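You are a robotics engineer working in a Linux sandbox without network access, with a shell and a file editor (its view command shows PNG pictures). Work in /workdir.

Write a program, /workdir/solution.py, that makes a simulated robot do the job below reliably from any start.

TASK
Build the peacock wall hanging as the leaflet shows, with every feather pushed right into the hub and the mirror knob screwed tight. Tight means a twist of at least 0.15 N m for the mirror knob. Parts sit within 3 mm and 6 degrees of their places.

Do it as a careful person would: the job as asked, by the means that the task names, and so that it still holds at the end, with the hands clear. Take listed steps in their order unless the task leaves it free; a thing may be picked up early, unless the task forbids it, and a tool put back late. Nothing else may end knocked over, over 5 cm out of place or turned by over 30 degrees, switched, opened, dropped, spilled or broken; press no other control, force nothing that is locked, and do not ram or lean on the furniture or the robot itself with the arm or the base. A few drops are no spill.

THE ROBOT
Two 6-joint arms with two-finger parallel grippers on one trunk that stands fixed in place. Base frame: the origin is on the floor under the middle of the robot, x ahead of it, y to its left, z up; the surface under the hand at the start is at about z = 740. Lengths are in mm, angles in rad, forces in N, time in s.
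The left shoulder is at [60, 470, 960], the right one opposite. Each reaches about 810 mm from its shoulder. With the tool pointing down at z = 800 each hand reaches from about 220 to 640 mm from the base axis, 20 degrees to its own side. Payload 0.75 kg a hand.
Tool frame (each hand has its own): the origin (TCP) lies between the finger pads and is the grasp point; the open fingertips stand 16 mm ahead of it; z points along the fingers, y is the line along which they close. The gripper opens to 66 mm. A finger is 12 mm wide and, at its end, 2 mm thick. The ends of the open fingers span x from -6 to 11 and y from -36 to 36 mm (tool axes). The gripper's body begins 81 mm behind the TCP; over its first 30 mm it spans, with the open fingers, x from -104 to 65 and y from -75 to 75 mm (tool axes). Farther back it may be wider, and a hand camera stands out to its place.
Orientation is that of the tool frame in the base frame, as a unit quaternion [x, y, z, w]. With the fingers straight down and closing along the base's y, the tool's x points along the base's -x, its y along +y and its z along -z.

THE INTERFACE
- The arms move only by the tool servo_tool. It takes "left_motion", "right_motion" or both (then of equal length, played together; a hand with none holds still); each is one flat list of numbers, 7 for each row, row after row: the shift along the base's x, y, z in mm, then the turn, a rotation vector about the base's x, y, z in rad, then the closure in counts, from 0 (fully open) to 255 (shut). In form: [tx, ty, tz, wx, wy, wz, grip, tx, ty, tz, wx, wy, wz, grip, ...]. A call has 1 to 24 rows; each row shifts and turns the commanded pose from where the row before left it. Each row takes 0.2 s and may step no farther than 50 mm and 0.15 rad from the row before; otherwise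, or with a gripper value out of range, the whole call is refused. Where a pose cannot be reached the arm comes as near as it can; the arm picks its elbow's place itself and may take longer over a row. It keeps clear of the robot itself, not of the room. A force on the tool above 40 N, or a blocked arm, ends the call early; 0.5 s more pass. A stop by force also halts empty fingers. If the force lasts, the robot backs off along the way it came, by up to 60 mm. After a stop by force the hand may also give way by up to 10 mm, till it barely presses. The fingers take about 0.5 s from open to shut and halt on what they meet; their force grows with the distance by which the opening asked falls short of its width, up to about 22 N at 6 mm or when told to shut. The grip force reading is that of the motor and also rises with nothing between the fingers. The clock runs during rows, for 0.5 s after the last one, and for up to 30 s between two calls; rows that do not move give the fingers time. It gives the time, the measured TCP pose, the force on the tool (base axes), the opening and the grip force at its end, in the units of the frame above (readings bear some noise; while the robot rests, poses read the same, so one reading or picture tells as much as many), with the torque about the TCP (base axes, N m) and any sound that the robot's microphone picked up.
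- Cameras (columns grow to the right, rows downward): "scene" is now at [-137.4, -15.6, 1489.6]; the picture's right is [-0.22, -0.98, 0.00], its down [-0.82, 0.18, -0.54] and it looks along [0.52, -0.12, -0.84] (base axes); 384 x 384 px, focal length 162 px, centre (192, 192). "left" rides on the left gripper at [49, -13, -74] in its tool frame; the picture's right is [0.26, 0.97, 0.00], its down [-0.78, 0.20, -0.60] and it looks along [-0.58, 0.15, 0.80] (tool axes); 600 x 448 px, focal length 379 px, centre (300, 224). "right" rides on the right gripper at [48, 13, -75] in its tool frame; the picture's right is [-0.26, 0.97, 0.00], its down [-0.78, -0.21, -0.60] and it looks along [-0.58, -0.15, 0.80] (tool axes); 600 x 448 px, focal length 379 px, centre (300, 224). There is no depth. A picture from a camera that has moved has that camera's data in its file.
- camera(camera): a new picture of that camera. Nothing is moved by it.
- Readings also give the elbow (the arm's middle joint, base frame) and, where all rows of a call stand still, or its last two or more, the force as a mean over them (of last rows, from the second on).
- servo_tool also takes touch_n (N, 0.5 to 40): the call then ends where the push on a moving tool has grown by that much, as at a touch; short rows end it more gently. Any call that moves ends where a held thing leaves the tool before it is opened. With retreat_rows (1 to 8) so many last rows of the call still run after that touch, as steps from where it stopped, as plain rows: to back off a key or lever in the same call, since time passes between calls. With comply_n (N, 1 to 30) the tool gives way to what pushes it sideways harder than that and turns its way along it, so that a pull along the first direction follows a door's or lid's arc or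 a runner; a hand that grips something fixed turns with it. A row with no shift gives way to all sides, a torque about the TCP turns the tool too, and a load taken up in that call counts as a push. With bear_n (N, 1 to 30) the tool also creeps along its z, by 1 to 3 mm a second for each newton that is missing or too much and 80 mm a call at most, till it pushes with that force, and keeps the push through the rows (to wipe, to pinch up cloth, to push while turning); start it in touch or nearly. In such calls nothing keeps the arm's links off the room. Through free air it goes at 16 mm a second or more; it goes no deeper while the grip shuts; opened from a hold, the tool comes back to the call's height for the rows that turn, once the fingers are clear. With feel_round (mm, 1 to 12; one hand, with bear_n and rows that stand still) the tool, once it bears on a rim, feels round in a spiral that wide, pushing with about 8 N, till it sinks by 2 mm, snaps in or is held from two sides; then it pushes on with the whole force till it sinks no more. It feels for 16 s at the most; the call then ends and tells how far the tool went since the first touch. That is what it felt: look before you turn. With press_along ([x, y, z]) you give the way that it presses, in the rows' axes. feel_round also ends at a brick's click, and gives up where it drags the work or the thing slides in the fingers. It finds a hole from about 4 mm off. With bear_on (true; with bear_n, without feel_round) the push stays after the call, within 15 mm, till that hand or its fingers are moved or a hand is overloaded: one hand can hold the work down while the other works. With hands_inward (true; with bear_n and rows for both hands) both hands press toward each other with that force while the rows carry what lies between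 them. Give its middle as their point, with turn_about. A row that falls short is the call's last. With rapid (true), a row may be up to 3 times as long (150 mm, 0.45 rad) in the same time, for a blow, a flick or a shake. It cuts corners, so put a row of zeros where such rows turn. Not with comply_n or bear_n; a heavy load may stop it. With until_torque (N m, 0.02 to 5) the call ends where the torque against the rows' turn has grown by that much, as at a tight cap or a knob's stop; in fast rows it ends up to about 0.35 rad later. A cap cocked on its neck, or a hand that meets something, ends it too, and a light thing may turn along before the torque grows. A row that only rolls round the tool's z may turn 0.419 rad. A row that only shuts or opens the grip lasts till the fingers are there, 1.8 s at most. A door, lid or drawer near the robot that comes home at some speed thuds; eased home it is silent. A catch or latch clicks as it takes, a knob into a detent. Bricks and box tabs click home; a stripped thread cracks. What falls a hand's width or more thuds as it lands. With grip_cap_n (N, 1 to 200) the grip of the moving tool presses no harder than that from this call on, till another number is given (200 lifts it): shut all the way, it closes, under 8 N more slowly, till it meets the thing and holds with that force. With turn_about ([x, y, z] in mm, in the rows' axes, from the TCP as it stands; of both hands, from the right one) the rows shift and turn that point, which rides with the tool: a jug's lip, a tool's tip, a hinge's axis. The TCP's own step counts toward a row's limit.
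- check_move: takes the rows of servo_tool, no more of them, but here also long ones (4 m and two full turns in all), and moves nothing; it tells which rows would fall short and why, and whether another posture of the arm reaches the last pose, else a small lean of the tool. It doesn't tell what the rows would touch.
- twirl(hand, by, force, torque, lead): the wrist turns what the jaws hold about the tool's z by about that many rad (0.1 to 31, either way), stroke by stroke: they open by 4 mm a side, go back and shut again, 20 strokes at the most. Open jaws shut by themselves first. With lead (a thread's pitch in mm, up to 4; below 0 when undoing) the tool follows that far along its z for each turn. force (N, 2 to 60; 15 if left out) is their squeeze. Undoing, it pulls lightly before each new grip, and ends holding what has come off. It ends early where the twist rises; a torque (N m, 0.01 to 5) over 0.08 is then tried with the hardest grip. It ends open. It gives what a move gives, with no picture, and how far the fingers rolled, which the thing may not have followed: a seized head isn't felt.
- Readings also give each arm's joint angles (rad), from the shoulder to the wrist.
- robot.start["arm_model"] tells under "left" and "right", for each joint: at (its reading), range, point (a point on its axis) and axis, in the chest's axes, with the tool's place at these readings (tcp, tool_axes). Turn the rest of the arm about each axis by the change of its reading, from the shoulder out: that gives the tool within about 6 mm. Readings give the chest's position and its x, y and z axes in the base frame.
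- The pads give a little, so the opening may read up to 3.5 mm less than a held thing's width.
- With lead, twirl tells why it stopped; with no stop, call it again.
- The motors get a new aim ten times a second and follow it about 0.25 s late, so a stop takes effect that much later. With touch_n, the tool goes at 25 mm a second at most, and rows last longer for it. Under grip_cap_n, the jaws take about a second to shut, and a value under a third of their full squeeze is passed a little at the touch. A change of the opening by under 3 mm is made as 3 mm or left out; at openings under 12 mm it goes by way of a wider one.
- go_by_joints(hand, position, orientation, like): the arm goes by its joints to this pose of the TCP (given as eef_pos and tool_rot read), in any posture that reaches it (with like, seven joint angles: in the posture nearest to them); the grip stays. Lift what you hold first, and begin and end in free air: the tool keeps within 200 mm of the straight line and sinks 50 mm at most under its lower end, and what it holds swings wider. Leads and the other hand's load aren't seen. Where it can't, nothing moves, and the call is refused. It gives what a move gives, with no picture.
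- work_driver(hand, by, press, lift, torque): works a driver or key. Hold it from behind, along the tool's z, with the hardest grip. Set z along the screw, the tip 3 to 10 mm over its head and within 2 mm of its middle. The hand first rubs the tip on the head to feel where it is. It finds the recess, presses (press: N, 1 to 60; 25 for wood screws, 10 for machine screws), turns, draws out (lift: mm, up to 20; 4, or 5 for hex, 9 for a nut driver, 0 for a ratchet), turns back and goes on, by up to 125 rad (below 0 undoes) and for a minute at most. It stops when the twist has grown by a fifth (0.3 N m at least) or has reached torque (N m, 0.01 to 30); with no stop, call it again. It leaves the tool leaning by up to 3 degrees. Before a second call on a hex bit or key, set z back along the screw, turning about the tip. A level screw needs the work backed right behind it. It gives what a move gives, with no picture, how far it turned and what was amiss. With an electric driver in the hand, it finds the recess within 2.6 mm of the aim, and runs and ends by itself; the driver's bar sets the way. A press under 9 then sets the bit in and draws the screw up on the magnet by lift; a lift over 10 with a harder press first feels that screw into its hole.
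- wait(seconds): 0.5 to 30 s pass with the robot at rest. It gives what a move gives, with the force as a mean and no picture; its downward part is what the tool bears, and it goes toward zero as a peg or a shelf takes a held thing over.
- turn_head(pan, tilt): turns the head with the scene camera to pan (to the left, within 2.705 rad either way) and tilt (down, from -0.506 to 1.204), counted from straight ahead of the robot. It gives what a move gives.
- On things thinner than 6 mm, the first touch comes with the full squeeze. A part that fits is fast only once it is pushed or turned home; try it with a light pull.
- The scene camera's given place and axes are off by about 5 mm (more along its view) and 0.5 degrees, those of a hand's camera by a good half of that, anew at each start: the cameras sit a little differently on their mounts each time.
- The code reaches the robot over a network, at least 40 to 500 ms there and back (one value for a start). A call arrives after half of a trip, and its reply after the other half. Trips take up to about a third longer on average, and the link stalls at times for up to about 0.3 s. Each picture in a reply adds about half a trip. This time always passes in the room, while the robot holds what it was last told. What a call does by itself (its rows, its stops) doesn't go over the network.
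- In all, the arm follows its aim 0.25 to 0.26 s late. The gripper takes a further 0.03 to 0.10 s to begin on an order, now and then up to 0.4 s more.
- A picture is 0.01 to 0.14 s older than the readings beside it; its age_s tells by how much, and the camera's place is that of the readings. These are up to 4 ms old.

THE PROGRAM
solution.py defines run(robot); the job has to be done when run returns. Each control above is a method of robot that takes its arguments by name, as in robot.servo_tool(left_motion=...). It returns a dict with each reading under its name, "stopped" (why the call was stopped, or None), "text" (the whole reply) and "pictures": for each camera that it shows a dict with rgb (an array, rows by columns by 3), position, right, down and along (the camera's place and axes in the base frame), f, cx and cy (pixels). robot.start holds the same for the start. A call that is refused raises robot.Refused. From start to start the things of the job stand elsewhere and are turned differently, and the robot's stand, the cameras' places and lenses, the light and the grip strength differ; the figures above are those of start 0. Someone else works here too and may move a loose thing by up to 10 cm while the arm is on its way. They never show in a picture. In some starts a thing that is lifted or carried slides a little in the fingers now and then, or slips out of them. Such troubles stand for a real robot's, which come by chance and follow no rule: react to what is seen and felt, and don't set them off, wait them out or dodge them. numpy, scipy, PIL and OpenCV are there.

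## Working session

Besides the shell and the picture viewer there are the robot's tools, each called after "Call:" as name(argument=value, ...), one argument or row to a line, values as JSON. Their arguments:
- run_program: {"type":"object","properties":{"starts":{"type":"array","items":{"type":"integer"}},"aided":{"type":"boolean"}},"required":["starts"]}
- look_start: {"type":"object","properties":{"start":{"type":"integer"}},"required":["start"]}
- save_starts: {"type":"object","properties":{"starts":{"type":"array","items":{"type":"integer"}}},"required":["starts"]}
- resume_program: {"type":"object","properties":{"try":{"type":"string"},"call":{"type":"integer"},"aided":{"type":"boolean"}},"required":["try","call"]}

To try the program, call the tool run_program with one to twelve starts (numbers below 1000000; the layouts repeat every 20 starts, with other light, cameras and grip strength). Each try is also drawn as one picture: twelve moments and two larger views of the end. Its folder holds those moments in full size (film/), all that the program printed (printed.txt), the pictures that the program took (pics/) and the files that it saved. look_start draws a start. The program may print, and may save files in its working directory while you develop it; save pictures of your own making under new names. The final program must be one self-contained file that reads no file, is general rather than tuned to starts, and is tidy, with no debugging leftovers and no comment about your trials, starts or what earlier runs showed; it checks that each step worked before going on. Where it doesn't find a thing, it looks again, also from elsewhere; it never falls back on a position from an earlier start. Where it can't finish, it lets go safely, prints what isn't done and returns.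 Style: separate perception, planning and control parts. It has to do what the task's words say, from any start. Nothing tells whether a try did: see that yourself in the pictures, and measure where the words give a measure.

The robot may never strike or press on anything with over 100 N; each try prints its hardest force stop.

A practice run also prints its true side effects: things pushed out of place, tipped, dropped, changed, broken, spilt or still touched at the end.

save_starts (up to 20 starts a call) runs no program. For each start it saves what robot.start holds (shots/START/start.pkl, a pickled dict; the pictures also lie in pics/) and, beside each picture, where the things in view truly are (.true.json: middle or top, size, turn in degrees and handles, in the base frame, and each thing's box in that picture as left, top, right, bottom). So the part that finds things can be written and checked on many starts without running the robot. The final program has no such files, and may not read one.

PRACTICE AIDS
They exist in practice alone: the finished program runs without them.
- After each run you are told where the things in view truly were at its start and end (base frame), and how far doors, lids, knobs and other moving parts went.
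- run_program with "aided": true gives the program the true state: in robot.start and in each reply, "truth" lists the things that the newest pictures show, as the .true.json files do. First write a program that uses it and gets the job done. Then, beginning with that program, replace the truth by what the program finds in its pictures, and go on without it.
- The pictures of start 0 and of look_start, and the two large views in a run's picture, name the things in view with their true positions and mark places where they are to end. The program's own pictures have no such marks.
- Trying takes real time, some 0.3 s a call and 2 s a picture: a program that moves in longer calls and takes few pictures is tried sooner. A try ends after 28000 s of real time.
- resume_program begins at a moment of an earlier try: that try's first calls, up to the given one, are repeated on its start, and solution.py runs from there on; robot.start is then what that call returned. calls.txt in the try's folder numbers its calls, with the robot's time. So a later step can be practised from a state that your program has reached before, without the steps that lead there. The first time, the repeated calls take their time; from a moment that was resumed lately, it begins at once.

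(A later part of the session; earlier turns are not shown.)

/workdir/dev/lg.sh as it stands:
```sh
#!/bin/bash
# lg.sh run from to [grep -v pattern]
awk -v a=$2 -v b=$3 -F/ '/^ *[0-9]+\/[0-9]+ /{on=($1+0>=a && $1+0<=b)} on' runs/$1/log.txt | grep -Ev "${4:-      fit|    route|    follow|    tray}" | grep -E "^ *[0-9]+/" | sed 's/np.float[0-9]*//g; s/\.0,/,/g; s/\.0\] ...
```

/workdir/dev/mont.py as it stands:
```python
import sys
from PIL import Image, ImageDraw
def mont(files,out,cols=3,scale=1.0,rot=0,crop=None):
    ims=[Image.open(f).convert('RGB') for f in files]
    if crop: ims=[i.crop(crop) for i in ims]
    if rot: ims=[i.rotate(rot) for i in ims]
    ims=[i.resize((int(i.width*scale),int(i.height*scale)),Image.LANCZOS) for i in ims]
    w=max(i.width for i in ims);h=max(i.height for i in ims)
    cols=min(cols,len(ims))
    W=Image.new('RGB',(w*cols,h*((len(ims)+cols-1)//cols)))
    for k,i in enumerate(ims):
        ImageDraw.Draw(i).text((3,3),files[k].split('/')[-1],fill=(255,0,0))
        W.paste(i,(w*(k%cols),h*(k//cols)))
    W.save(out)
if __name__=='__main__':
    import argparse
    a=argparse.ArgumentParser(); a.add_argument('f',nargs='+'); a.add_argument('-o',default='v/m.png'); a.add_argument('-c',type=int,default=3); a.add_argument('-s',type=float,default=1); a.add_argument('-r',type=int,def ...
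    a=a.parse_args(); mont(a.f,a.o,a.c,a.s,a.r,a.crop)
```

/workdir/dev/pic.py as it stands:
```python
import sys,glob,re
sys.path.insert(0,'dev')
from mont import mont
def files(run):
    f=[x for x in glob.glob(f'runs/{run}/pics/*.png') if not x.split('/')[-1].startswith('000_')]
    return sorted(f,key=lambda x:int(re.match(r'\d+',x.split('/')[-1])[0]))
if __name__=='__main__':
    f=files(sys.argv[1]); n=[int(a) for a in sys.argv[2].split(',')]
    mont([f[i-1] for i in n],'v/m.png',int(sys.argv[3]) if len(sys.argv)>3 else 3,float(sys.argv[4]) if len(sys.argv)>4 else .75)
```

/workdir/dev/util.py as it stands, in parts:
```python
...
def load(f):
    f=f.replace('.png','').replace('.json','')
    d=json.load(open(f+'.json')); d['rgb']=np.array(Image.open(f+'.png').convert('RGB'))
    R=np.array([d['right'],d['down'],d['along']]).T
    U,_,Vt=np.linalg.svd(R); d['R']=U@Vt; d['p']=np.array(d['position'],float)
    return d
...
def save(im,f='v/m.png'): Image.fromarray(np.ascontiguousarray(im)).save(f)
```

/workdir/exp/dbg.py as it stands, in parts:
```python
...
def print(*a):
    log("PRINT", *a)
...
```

```bash
cd /workdir && dev/lg.sh 066_start8806 427 445 "route|tray" | head -30; python3 - <<'EOF'
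import pickle
T,S=pickle.load(open('runs/066_start8806/truth.pkl','rb'))
for n in sorted(T):
    for t in T[n]:
        if t['name']=='long feather' and t['centre'][0]>640 and (n<40 or n>118) and n<136: print(n,t['centre'],t['yaw'],t.get('tilt'))
T,S=pickle.load(open('runs/066_start8818/truth.pkl','rb'))
for n in range(97,112):
    print(n,[(t['name'][:9],t['centre'],t['yaw'],t.get('tilt')) for t in T.get(n,[]) if 'board' in t['name'] or t['name']=='long feather' and (t['centre'][1]<-20 and t['centre'][0]>330 or t['centre'][0]>600)])
EOF
dev/lg.sh 066_start8818 321 350 "route|tray|  fit" | head -30; python3 dev/pic.py 066_start8806 129,130,131,134 4 0.75; cp v/m.png v/a.png;  python3 dev/pic.py 066_start8818 99,100,101,102,103,104,105,106 4 0.75; python3 -c "
from PIL import Image
a,b=Image.open('v/a.png'),Image.open('v/m.png'); c=Image.new('RGB',(a.width,a.height+b.height)); c.paste(a,(0,0)); c.paste(b,(0,a.height)); c.save('v/m.png')"
```

```text
 427/128 follow board 222 277
 427/128 check longF 120 142 180
 427/128 review 6 longF [-0.2 0.0 -0.0 | 0.0 0.0 0.5] error 0.6
 427/128 MOVE left longF [671.2 390.3 740.2 | 0.0 0.0 45.1] w7 lean(10 -12) cost 9.1 [586.3 367.0 745.0 | 0.0 0.0 90] 
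 430/129 fit longF 0.36 53 72 [670.1 390.1 742.6 | 0.0 -0.0 44.8]
 430/129 fit longF 0.27 24 45 [685.2 405.7 744.9 | -0.0 0.0 44.7]
 430/129 observe []
 432/130 follow longF 65 80
 434/130 down [-0.2 -0.0 0.1 | -0.0 -0.0 0.2] 25
 435/130 grip 0.0 7
 435/130 PRINT Setback: the fingers missed the longF
 442/133 EXAMINED longF area 1011 tilt 8 [711.4 333.4 745.3 | 6.5 5.0 49.5] 5.0 741.0
 444/134 fit longF 0.67 141 180 [717.3 331.8 742.1 | -0.1 0.1 52.2]
 444/134 fit longF 0.58 59 155 [684.8 375.6 744.1 | 0.0 0.1 17.2]
 444/134 fit longF 0.54 55 169 [763.7 312.9 743.3 | -0.0 -0.0 85.3]
 444/134 fit longF 0.5 49 178 [825.4 471.0 743.6 | -0.0 0.0 -128.5]
 444/134 fit longF 0.48 46 179 [767.6 490.6 744.5 | 0.0 0.0 -88.7]
 444/134 fit longF 0.51 38 180 [683.3 424.0 744.2 | 0.0 0.1 -14.2]
 444/134 fit knob 0.41 23 84 [767.4 403.7 739.0 | -0.0 -0.0 0]
 444/134 observe [('longF', [751, 374, 750], 52)]
 444/134 board cost inf [((0.1), [0, 20]), ((1.2), [0, -20])]
1 [707.0, 431.0, 745.0] 45.0 0
2 [707.0, 431.0, 745.0] 45.0 0
3 [707.0, 431.0, 745.0] 45.0 0
5 [707.0, 431.0, 745.0] 45.0 0
7 [707.0, 431.0, 745.0] 45.0 0
8 [707.0, 431.0, 745.0] 45.0 0
9 [707.0, 431.0, 745.0] 45.0 0
12 [707.0, 431.0, 745.0] 45.0 0
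13 [707.0, 431.0, 745.0] 45.0 0
14 [707.0, 431.0, 745.0] 45.0 0
18 [707.0, 431.0, 745.0] 45.0 0
129 [707.0, 431.0, 745.0] 45.0 0
130 [707.0, 431.0, 745.0] 45.0 0
131 [749.0, 377.0, 745.0] 52.0 0
132 [749.0, 377.0, 745.0] 52.0 0
133 [749.0, 377.0, 745.0] 52.0 0
134 [749.0, 377.0, 745.0] 52.0 0
135 [749.0, 377.0, 745.0] 52.0 0
97 [('peacock b', [371.0, 41.0, 766.0], -93.0, 0), ('long feat', [698.0, 411.0, 745.0], -101.0, 0)]
98 [('peacock b', [370.0, 41.0, 766.0], -93.0, 0), ('long feat', [698.0, 411.0, 745.0], -101.0, 0)]
99 [('peacock b', [370.0, 41.0, 766.0], -93.0, 0), ('long feat', [698.0, 411.0, 745.0], -101.0, 0)]
100 [('peacock b', [370.0, 41.0, 766.0], -93.0, 0), ('long feat', [698.0, 411.0, 745.0], -101.0, 0)]
101 [('peacock b', [370.0, 41.0, 766.0], -93.0, 0), ('long feat', [701.0, 410.0, 775.0], -102.0, 21)]
102 [('peacock b', [377.0, -40.0, 766.0], -79.0, 0), ('long feat', [407.0, -89.0, 755.0], -28.0, 0), ('long feat', [416.0, -31.0, 755.0], 12.0, 0), ('long feat', [349.0, -59.0, 788.0], 144.0, 29)]
103 [('peacock b', [377.0, -40.0, 766.0], -79.0, 0), ('long feat', [407.0, -89.0, 755.0], -28.0, 0), ('long feat', [416.0, -31.0, 755.0], 12.0, 0), ('long feat', [362.0, -64.0, 772.0], 137.0, 90)]
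104 [('peacock b', [377.0, -40.0, 766.0], -79.0, 0), ('long feat', [407.0, -89.0, 755.0], -28.0, 0), ('long feat', [416.0, -31.0, 755.0], 12.0, 0), ('long feat', [362.0, -64.0, 772.0], 137.0, 90)]
105 [('peacock b', [377.0, -40.0, 766.0], -79.0, 0), ('long feat', [407.0, -89.0, 755.0], -28.0, 0), ('long feat', [416.0, -31.0, 755.0], 12.0, 0), ('long feat', [362.0, -64.0, 772.0], 137.0, 90)]
106 [('peacock b', [374.0, -38.0, 778.0], -78.0, 7), ('long feat', [406.0, -88.0, 773.0], -29.0, 8), ('long feat', [414.0, -29.0, 772.0], 13.0, 7), ('long feat', [359.0, -62.0, 783.0], 139.0, 86)]
107 [('peacock b', [357.0, -17.0, 784.0], -128.0, 6), ('long feat', [337.0, -74.0, 780.0], -81.0, 8), ('long feat', [389.0, -42.0, 776.0], -37.0, 6)]
108 [('peacock b', [351.0, -26.0, 842.0], -130.0, 27), ('long feat', [333.0, -81.0, 857.0], -79.0, 29), ('long feat', [384.0, -51.0, 844.0], -32.0, 27)]
109 [('peacock b', [348.0, -31.0, 854.0], -131.0, 32), ('long feat', [381.0, -56.0, 859.0], -30.0, 32)]
110 [('peacock b', [340.0, -64.0, 794.0], -71.0, 24), ('long feat', [379.0, -106.0, 801.0], -19.0, 26), ('long feat', [378.0, -49.0, 798.0], 24.0, 24)]
111 [('peacock b', [331.0, -79.0, 773.0], -57.0, 3), ('long feat', [379.0, -112.0, 763.0], -5.0, 3), ('long feat', [364.0, -56.0, 760.0], 34.0, 3)]
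 321/098 follow board 186 220
 321/098 check longF 125 140 180
 321/098 review 5 longF [-0.6 -0.0 -0.0 | 0.0 -0.0 0] error 0.0
 321/098 MOVE left longF [714.0 464.8 740.1 | -0.0 -0.0 -100.8] w7 lean(0 24) cost 10.3 [399.0 -86.5 750.0 | 0.0 0.0 150] 
 323/099 observe [('longF', [702, 413, 750], -101)]
 325/100 follow longF 169 180
 327/100 down [-0.6 1.6 -0.2 | 0.2 0.3 0.1] 25
 328/100 grip 5.9 7
 330/101 in hand 8 15 [0.5 1.5 0.2 | -0.3 -0.2 0.1] 5.9
 330/101 carry [776, 776, 777, 778, 780, 781, 783, 785, 785, 785, 785, 785, 785, 785, 785, 785, 785, 786, 786, 786, 785, 787, 787, 787, 786, 786, 786, 785, 796, 796, 795,
 338/102 in hand 4 18 [0.9 -1.7 0.9 | 0.0 -0.3 -0.9] 5.9
 340/102 release [403.2 -90.8 765.7 | -1.3 1.4 150.4] [3.9 -4.0 14.5 | -1.3 -0.7 0.4]
 343/102 MOVE right longF [403.2 -90.8 750.0 | 0.0 0.0 150.4] w30 lean(0 -0) cost 0.0 seat 4 
 347/103 follow longF 6 173
 347/103 observe [('longF', [416, -90, 753], -28)]
 347/103 RETRY approach
 347/103 MOVE right longF [369.2 -64.3 743.0 | 0.0 0.0 -28.4] w30 lean(0 -0) cost 0.0 seat 4 
 349/104 observe [('longF', [410, -88, 753], -29)]
```

View /workdir/v/m.png

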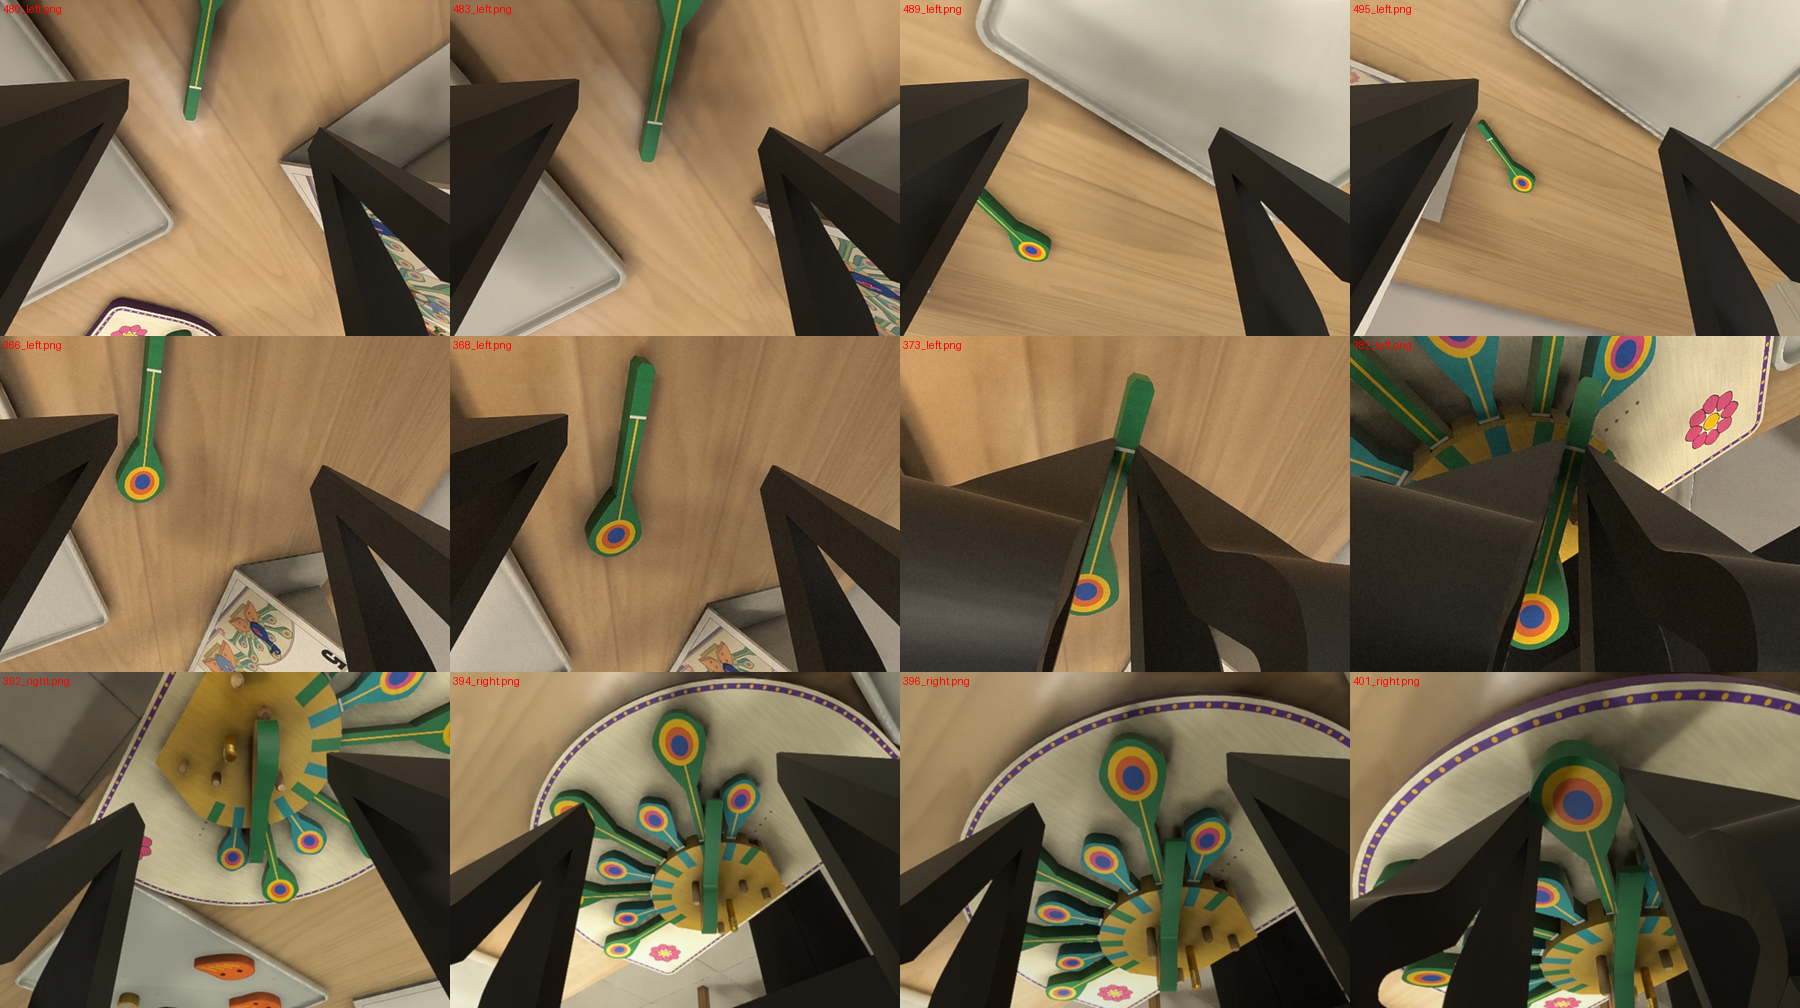

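```bash
cd /workdir && ls && wc -l src/* && cat src/60_job.py
```

```text
build.sh
dev
exp
pics
resume.sh
runs
shots
solution.py
src
start0
v
   190 src/10_geometry.py
   427 src/20_models.py
   749 src/30_perception.py
   601 src/40_planning.py
   516 src/50_control.py
   348 src/60_job.py
  2831 total
# ======================================================================================
# The job
# ======================================================================================

class Job:
    ATTEMPTS = 6
    MOST_MOVES = 40
    TOLERANCE = 2.0
    SIDES = (0.0, 1.3, -1.3)

    def __init__(self, robot):
        self.robot = robot
        arms = [Arm(robot, side) for side in ("left", "right")]
        arms[0].other, arms[1].other = arms[::-1]
        self.vision = Vision(robot, arms)
        self.bench = Bench(self.vision)
        self.planner = Planner(self.bench, arms)
        self.hands = {arm: Hand(arm, self.bench, self.planner) for arm in arms}
        self.active, self.tight = None, False
        self.drags, self.searches = 8, 0
        self.moves, self.refits, self.overlooked, self.fumbles, self.unfound = (Counter() for _ in range(5))

    def use(self, arm):
        """The hand of an arm, with the other one out of its way."""
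        self.hands[arm.other].park()
        self.active = self.hands[arm]
        return self.active

    def look_at(self, point, height, turn=0.0, arms=None, slantwise=False):
        """A picture of a point on the table, or None if no hand can get one."""
        for arm in arms or self.planner.nearest_arms(point):
            tool = self.planner.viewpoint(arm, point, height, turn, slantwise)
            if tool is not None:
                return self.use(arm).look_from(tool)
        return None

    def overview(self):
        """A picture of the whole table, with the hands out of the way."""
        for hand in self.hands.values():
            hand.park()
        return Picture(self.robot.camera(camera="scene")["pictures"]["scene"])

    def survey(self):
        for arm, hand in self.hands.items():
            hand.rise()
            self.vision.shoot(arm)
            hand.park()
        for pan, tilt in ((0, 0.91), (0, 0.75), (0.25, 1.0), (-0.25, 1.0)):
            self.robot.turn_head(pan=pan, tilt=tilt)
            if self.bench.survey(self.overview()):
                return
        raise Setback("the board, the trays and the leaflet do not all show")

    def find_board(self, arm=None, turn=0.0):
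        """A picture of the board, whose place is then known."""
        board = self.bench.board
        for height, more in ((150, 0), (230, 0), (230, 1), (300, -1)):
            picture = self.look_at(board.place[:3, 3], height, turn + more, arm and [arm])
            if picture and self.vision.follow(picture, board, roam=140):
                return picture
        raise Setback("the board does not show")

    def calibrate(self, arm):
        """Views of the board from three sides tell how far the joints' readings are off."""
        for turn in self.SIDES:
            self.find_board(arm, turn)
            log("cal", arm.side, arm.offsets * 1e3, desc(self.bench.board.place))  # DBG

    def open_seats(self, seats=SEATS):
        return [seat for seat in seats if seat not in self.bench.filled]

    def missing(self):
        """How many parts of each shape the open seats need beyond those that are known."""
        return Counter(seat.shape for seat in self.open_seats()) - Counter(part.shape for part in self.bench.loose)

    def scan(self, point, height=210, turn=0.0):
        picture = self.look_at(point, height, turn)
        if picture:
            self.bench.observe(picture, point, 190)
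        return picture

    def examine(self, shape, point):
        """Looks at a point slantwise from three sides, for a part that may lie any way up."""
        bench, part = self.bench, None
        for _ in range(3):
            pictures = (self.look_at(point, 95, turn + 0.3 * np.sin(self.searches), slantwise=True)
                        for turn in (0.0, 2.0, -2.0))
            views = [bench.clues(picture, shape) for picture in pictures if picture]
            part = bench.make_out(views, shape, point) if views else None
            if part is None or norm((part.middle - point)[:2]) < 30:
                break
            point = part.middle
        if part:
            bench.loose.append(part if self.fumbles[shape] > 1 else bench.settled(part))

    def search(self):
        """Looks for the missing parts where they were last and from there outward, each time from other sides."""
        bench, aside = self.bench, 0.4 * np.sin(self.searches)
        self.searches += 1
        if any(self.fumbles[shape] > 1 for shape in self.missing()):
            bench.resurvey(self.overview())
        tracked = [shape for shape in self.missing() if shape in bench.last_seen and self.fumbles[shape] % 4 < 3]
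        for shape in tracked:
            self.examine(shape, bench.last_seen[shape])
        for height, turn in ((210, 0.0), (170, 1.2 * (-1) ** self.searches)):
            points = [np.array(point) for point in product((300, 490, 680), range(-600, 601, 200), [TABLE_Z])]
            while points and self.missing():
                shape = next(iter(self.missing()))
                hint = np.mean([part.middle for part in bench.parts(shape)] or [bench.board.middle], 0)
                points.sort(key=lambda point: norm((point - bench.last_seen.get(shape, hint))[:2]))
                point = points.pop(0)
                picture = self.scan(point, height, turn + aside)
                if picture and shape in self.missing() and (turn or shape in tracked):
                    spots, area = bench.traces([bench.clues(picture, shape)], point, 130, (10,))
                    log("    traces", shape.name, round(area), spots[:1].round())  # DBG
                    if area > 90:
                        self.examine(shape, np.median(spots, 0))
        self.unfound = self.missing()

    def review(self, seat, picture):
        """Tells whether a picture shows a seat's part; if that is not home, it counts as loose again."""
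        bench = self.bench
        place = bench.check(picture, seat, np.clip(0.57 - 0.07 * self.overlooked[seat], 0.36, 0.5))
        if place is None:
            return False
        log("  review", SEATS.index(seat), seat.shape.name, desc(inverse(seat.place) @ place), "error %.1f" % seat.error(place))  # DBG
        allowed = min(self.TOLERANCE + 0.4 * self.refits[seat], 3.0)
        cocked = place[2, 2] < np.cos(9 * DEG)
        bench.mark(seat, seat.has_taken(place) and not cocked if seat is KNOB_SEAT else seat.error(place) < allowed)
        if seat not in bench.filled:
            log("RETRY refit", seat.shape.name)  # DBG
            self.refits[seat] += 1
            place = bench.board.place @ place
            part = Tumbled(seat.shape, place) if cocked else bench.thing(seat.shape.name, place, (2, 2, 1, 0.05))
            bench.loose.append(part)
        return True

    def inspect(self, seats, picture=None):
        """Looks at seats, from other sides if need be; one whose part does not show counts as open."""
        board, unseen, views = self.bench.board, list(seats), Counter()
        while unseen:
            board.stirred()
            if picture and self.vision.follow(picture, board, roam=100):
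                unseen = [seat for seat in unseen if not self.review(seat, picture)]
            if unseen and views[unseen[0]] == len(self.SIDES):
                self.overlooked[unseen[0]] += 1
                self.bench.mark(unseen.pop(0), False)
            if unseen:
                spot = apply(board.place @ unseen[0].place, unseen[0].shape.middle)
                picture = self.look_at((spot + board.place[:3, 3]) / 2, 140, self.SIDES[views[unseen[0]]])
                views[unseen[0]] += 1

    def confirm(self, seat):
        self.active.arm.grip(66)
        self.inspect([seat], self.vision.shoot(self.active.arm))

    def plan(self, seats):
        """The board is drawn into reach while it is bare, for feathers shake loose on the way."""
        bench, planner = self.bench, self.planner
        for part in bench.loose:
            if part.tumbled and (move := planner.righting_move(part)):
                return move
        bench.loose = [bench.settled(part) if part.tumbled else part for part in bench.loose]
        parts = [part for part in bench.loose if not part.tumbled and any(part.shape is seat.shape for seat in seats)]
        if not parts:
            return None
        move = planner.board_move(SEATS) if self.drags and not bench.filled else None
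        self.drags = self.drags - 1 if move else 0
        if move is None and planner.overhang() > 22:
            move = planner.board_move(seats)
        return move or planner.next_move(parts, seats) or planner.board_move(seats, parts)

    def approach(self, move):
        """Looks at a thing from above; returns the move as it is best in the light of that, or None."""
        hand = self.use(move.arm)
        hand.arm.set_opening(66)
        hand.hover(move.tool)
        if move.thing.tumbled:
            return move
        picture, before = self.vision.shoot(hand.arm), move.tool
        if move.thing is self.bench.board:
            move.thing.stirred()
            seen = self.vision.follow(picture, move.thing, roam=140)
            return move if seen and norm((move.tool - before)[:3, 3]) < 10 else None
        self.bench.observe(picture, move.thing.middle, 130)
        if move.thing not in self.bench.loose or norm(step_between(before, move.tool) * (1, 1, 1, 99, 99, 99)) > 15:
            return None
        if move.nudges:
            return move
        picks = [pick for pick in self.planner.picks(move.thing, [move.grasp]) if pick.arm is move.arm]
        if not picks or picks[0].cost > move.cost + 1:
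            return None
        move.opening = picks[0].opening
        return move

    def carry_out(self, move):
        hand = self.active
        if move.nudges:
            return hand.nudge(move)
        hand.take(move)
        if move.thing is self.bench.board:
            hand.drag(move.place)
            hand.arm.grip(66)
            if not self.vision.follow(self.vision.shoot(hand.arm), move.thing, roam=60):
                self.find_board()
            log("  dragged", desc(move.thing.place))  # DBG
        elif move.seat is None:
            hand.put_down(move.place)
        else:
            hand.mount(move.seat)
            self.confirm(move.seat)

    def advance(self, seats):
        """Makes one move toward filling the seats, once every part is accounted for."""
        self.moves[len(self.bench.filled)] += 1
        if self.moves[len(self.bench.filled)] > self.MOST_MOVES:
            raise Setback("too many moves have come to nothing")
        if self.missing() - self.unfound:
            self.search()
        self.unfound &= self.missing()
        move = self.plan(seats)
        if move is None:
            self.look_again(seats)
            seats = self.open_seats(seats)
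            move = self.plan(seats)
        if seats:
            self.attempt(move)

    def look_again(self, seats):
        """With no move in sight, doubts where the board and the parts for the seats are."""
        self.planner.misses.clear()
        self.find_board()
        for part in self.bench.loose:
            if part.tumbled or self.bench.seat_of(part) or any(part.shape is seat.shape for seat in seats):
                self.distrust(part)
        self.search()

    def distrust(self, part):
        """The part will be looked for anew, first at a seat that it is close to."""
        self.fumbles[part.shape] += 1
        self.bench.forget(part)
        self.inspect(self.bench.seats_near(part))

    def attempt(self, move):
        if move is None:
            raise Setback("nothing in reach would help")
        log("MOVE", move.arm.side, move.thing.shape.name, desc(move.thing.place), gd(move.grasp), "cost %.1f" % move.cost, "seat %d" % SEATS.index(move.seat) if move.seat else desc(move.place), "TUMBLED" * move.thing.tumbled)  # DBG
        try:
            if self.approach(move):
                self.carry_out(move)
                self.fumbles[move.thing.shape] = 0
            else:
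                self.planner.failures[move.thing, move.arm, move.grasp] += 0.3
                self.fumbles[move.thing.shape] += move.thing not in self.bench.loose
                log("RETRY approach")  # DBG
        except Setback as setback:
            print("Setback:", setback)
            self.planner.failures[move.thing, move.arm, move.grasp] += 1.5
            self.take_stock(move)

    def take_stock(self, move):
        """After a move has failed, empties the hand and finds out what has become of the thing."""
        at_seat, left_lying = self.active.engaged, move.thing in self.bench.loose
        self.active.recover()
        if at_seat:
            self.confirm(move.seat)
        elif left_lying:
            self.planner.misses.append(apply(move.tool, FINGERTIP))
            self.distrust(move.thing)

    def fill(self, step):
        """Carries out one step of the leaflet, and puts right what shifts meanwhile."""
        seats = [seat for seat in SEATS if seat in step or seat.slides and SEATS.index(seat) < SEATS.index(step[0])]
        while True:
            if not self.open_seats(seats):
                self.inspect(seats)
            if not self.open_seats(seats):
                return
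            self.advance(next(filter(None, map(self.open_seats, LEAFLET_STEPS.values()))))

    def tighten(self):
        """One hand holds the board down while the other one screws the knob tight."""
        self.fill([KNOB_SEAT])
        while (plan := self.planner.knob_plan(self.bench.board.place)) is None:
            self.attempt(self.planner.board_move([KNOB_SEAT]))
        turner, holder = self.hands[plan[0]], self.use(plan[0].other)
        holder.bear_on(plan[1], Hand.HOLDING_FORCE)
        self.active = turner
        self.tight = turner.screw()
        turner.rise(turner.arm.tool[2, 3] + 50)
        holder.park()
        if not self.tight:
            raise Setback("the knob does not get tight")

    def persist(self, action, *arguments):
        """Carries out an action, and begins it again after a setback."""
        for _ in range(self.ATTEMPTS):
            try:
                return action(*arguments)
            except Exception as setback:
                if not isinstance(setback, Setback): log("PRINT CRASH", _trace())  # DBG
                print("Setback:", setback)
                self.empty_hands()
        raise Setback("the same step has failed again and again")

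    def empty_hands(self):
        for hand in sorted(self.hands.values(), key=lambda hand: hand is not self.active):
            hand.recover()

    def prepare(self):
        self.persist(self.survey)
        surveyed = self.bench.board.middle
        for arm in self.hands:
            self.persist(self.calibrate, arm)
        self.bench.realign((surveyed - self.bench.board.middle) * (1, 1, 0))
        for tray, x in product(self.bench.trays[::-1], (-75, 75)):
            self.persist(self.scan, apply(tray.place, (x, 0, 0)))
        self.persist(self.search)

    def build(self):
        for step in LEAFLET_STEPS.values():
            self.persist(self.fill, step)
        self.persist(self.tighten)
        self.persist(self.fill, [KNOB_SEAT])

    def withdraw(self):
        self.empty_hands()
        for hand in self.hands.values():
            try:
                hand.park()
            except Exception as setback:
                print("Setback:", setback)

    def report(self):
        undone = [title for title, seats in LEAFLET_STEPS.items() if self.open_seats(seats)]
        undone += ["tightening the knob"] * (not self.tight)
        print(f"Not done: {', '.join(undone)}." if undone else "The peacock is built, and its knob is tight.")


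def run(robot):
    job = Job(robot)
    try:
        job.prepare()
        job.build()
    except Setback as setback:
        print("Giving up:", setback)
    job.withdraw()
    job.report()
```

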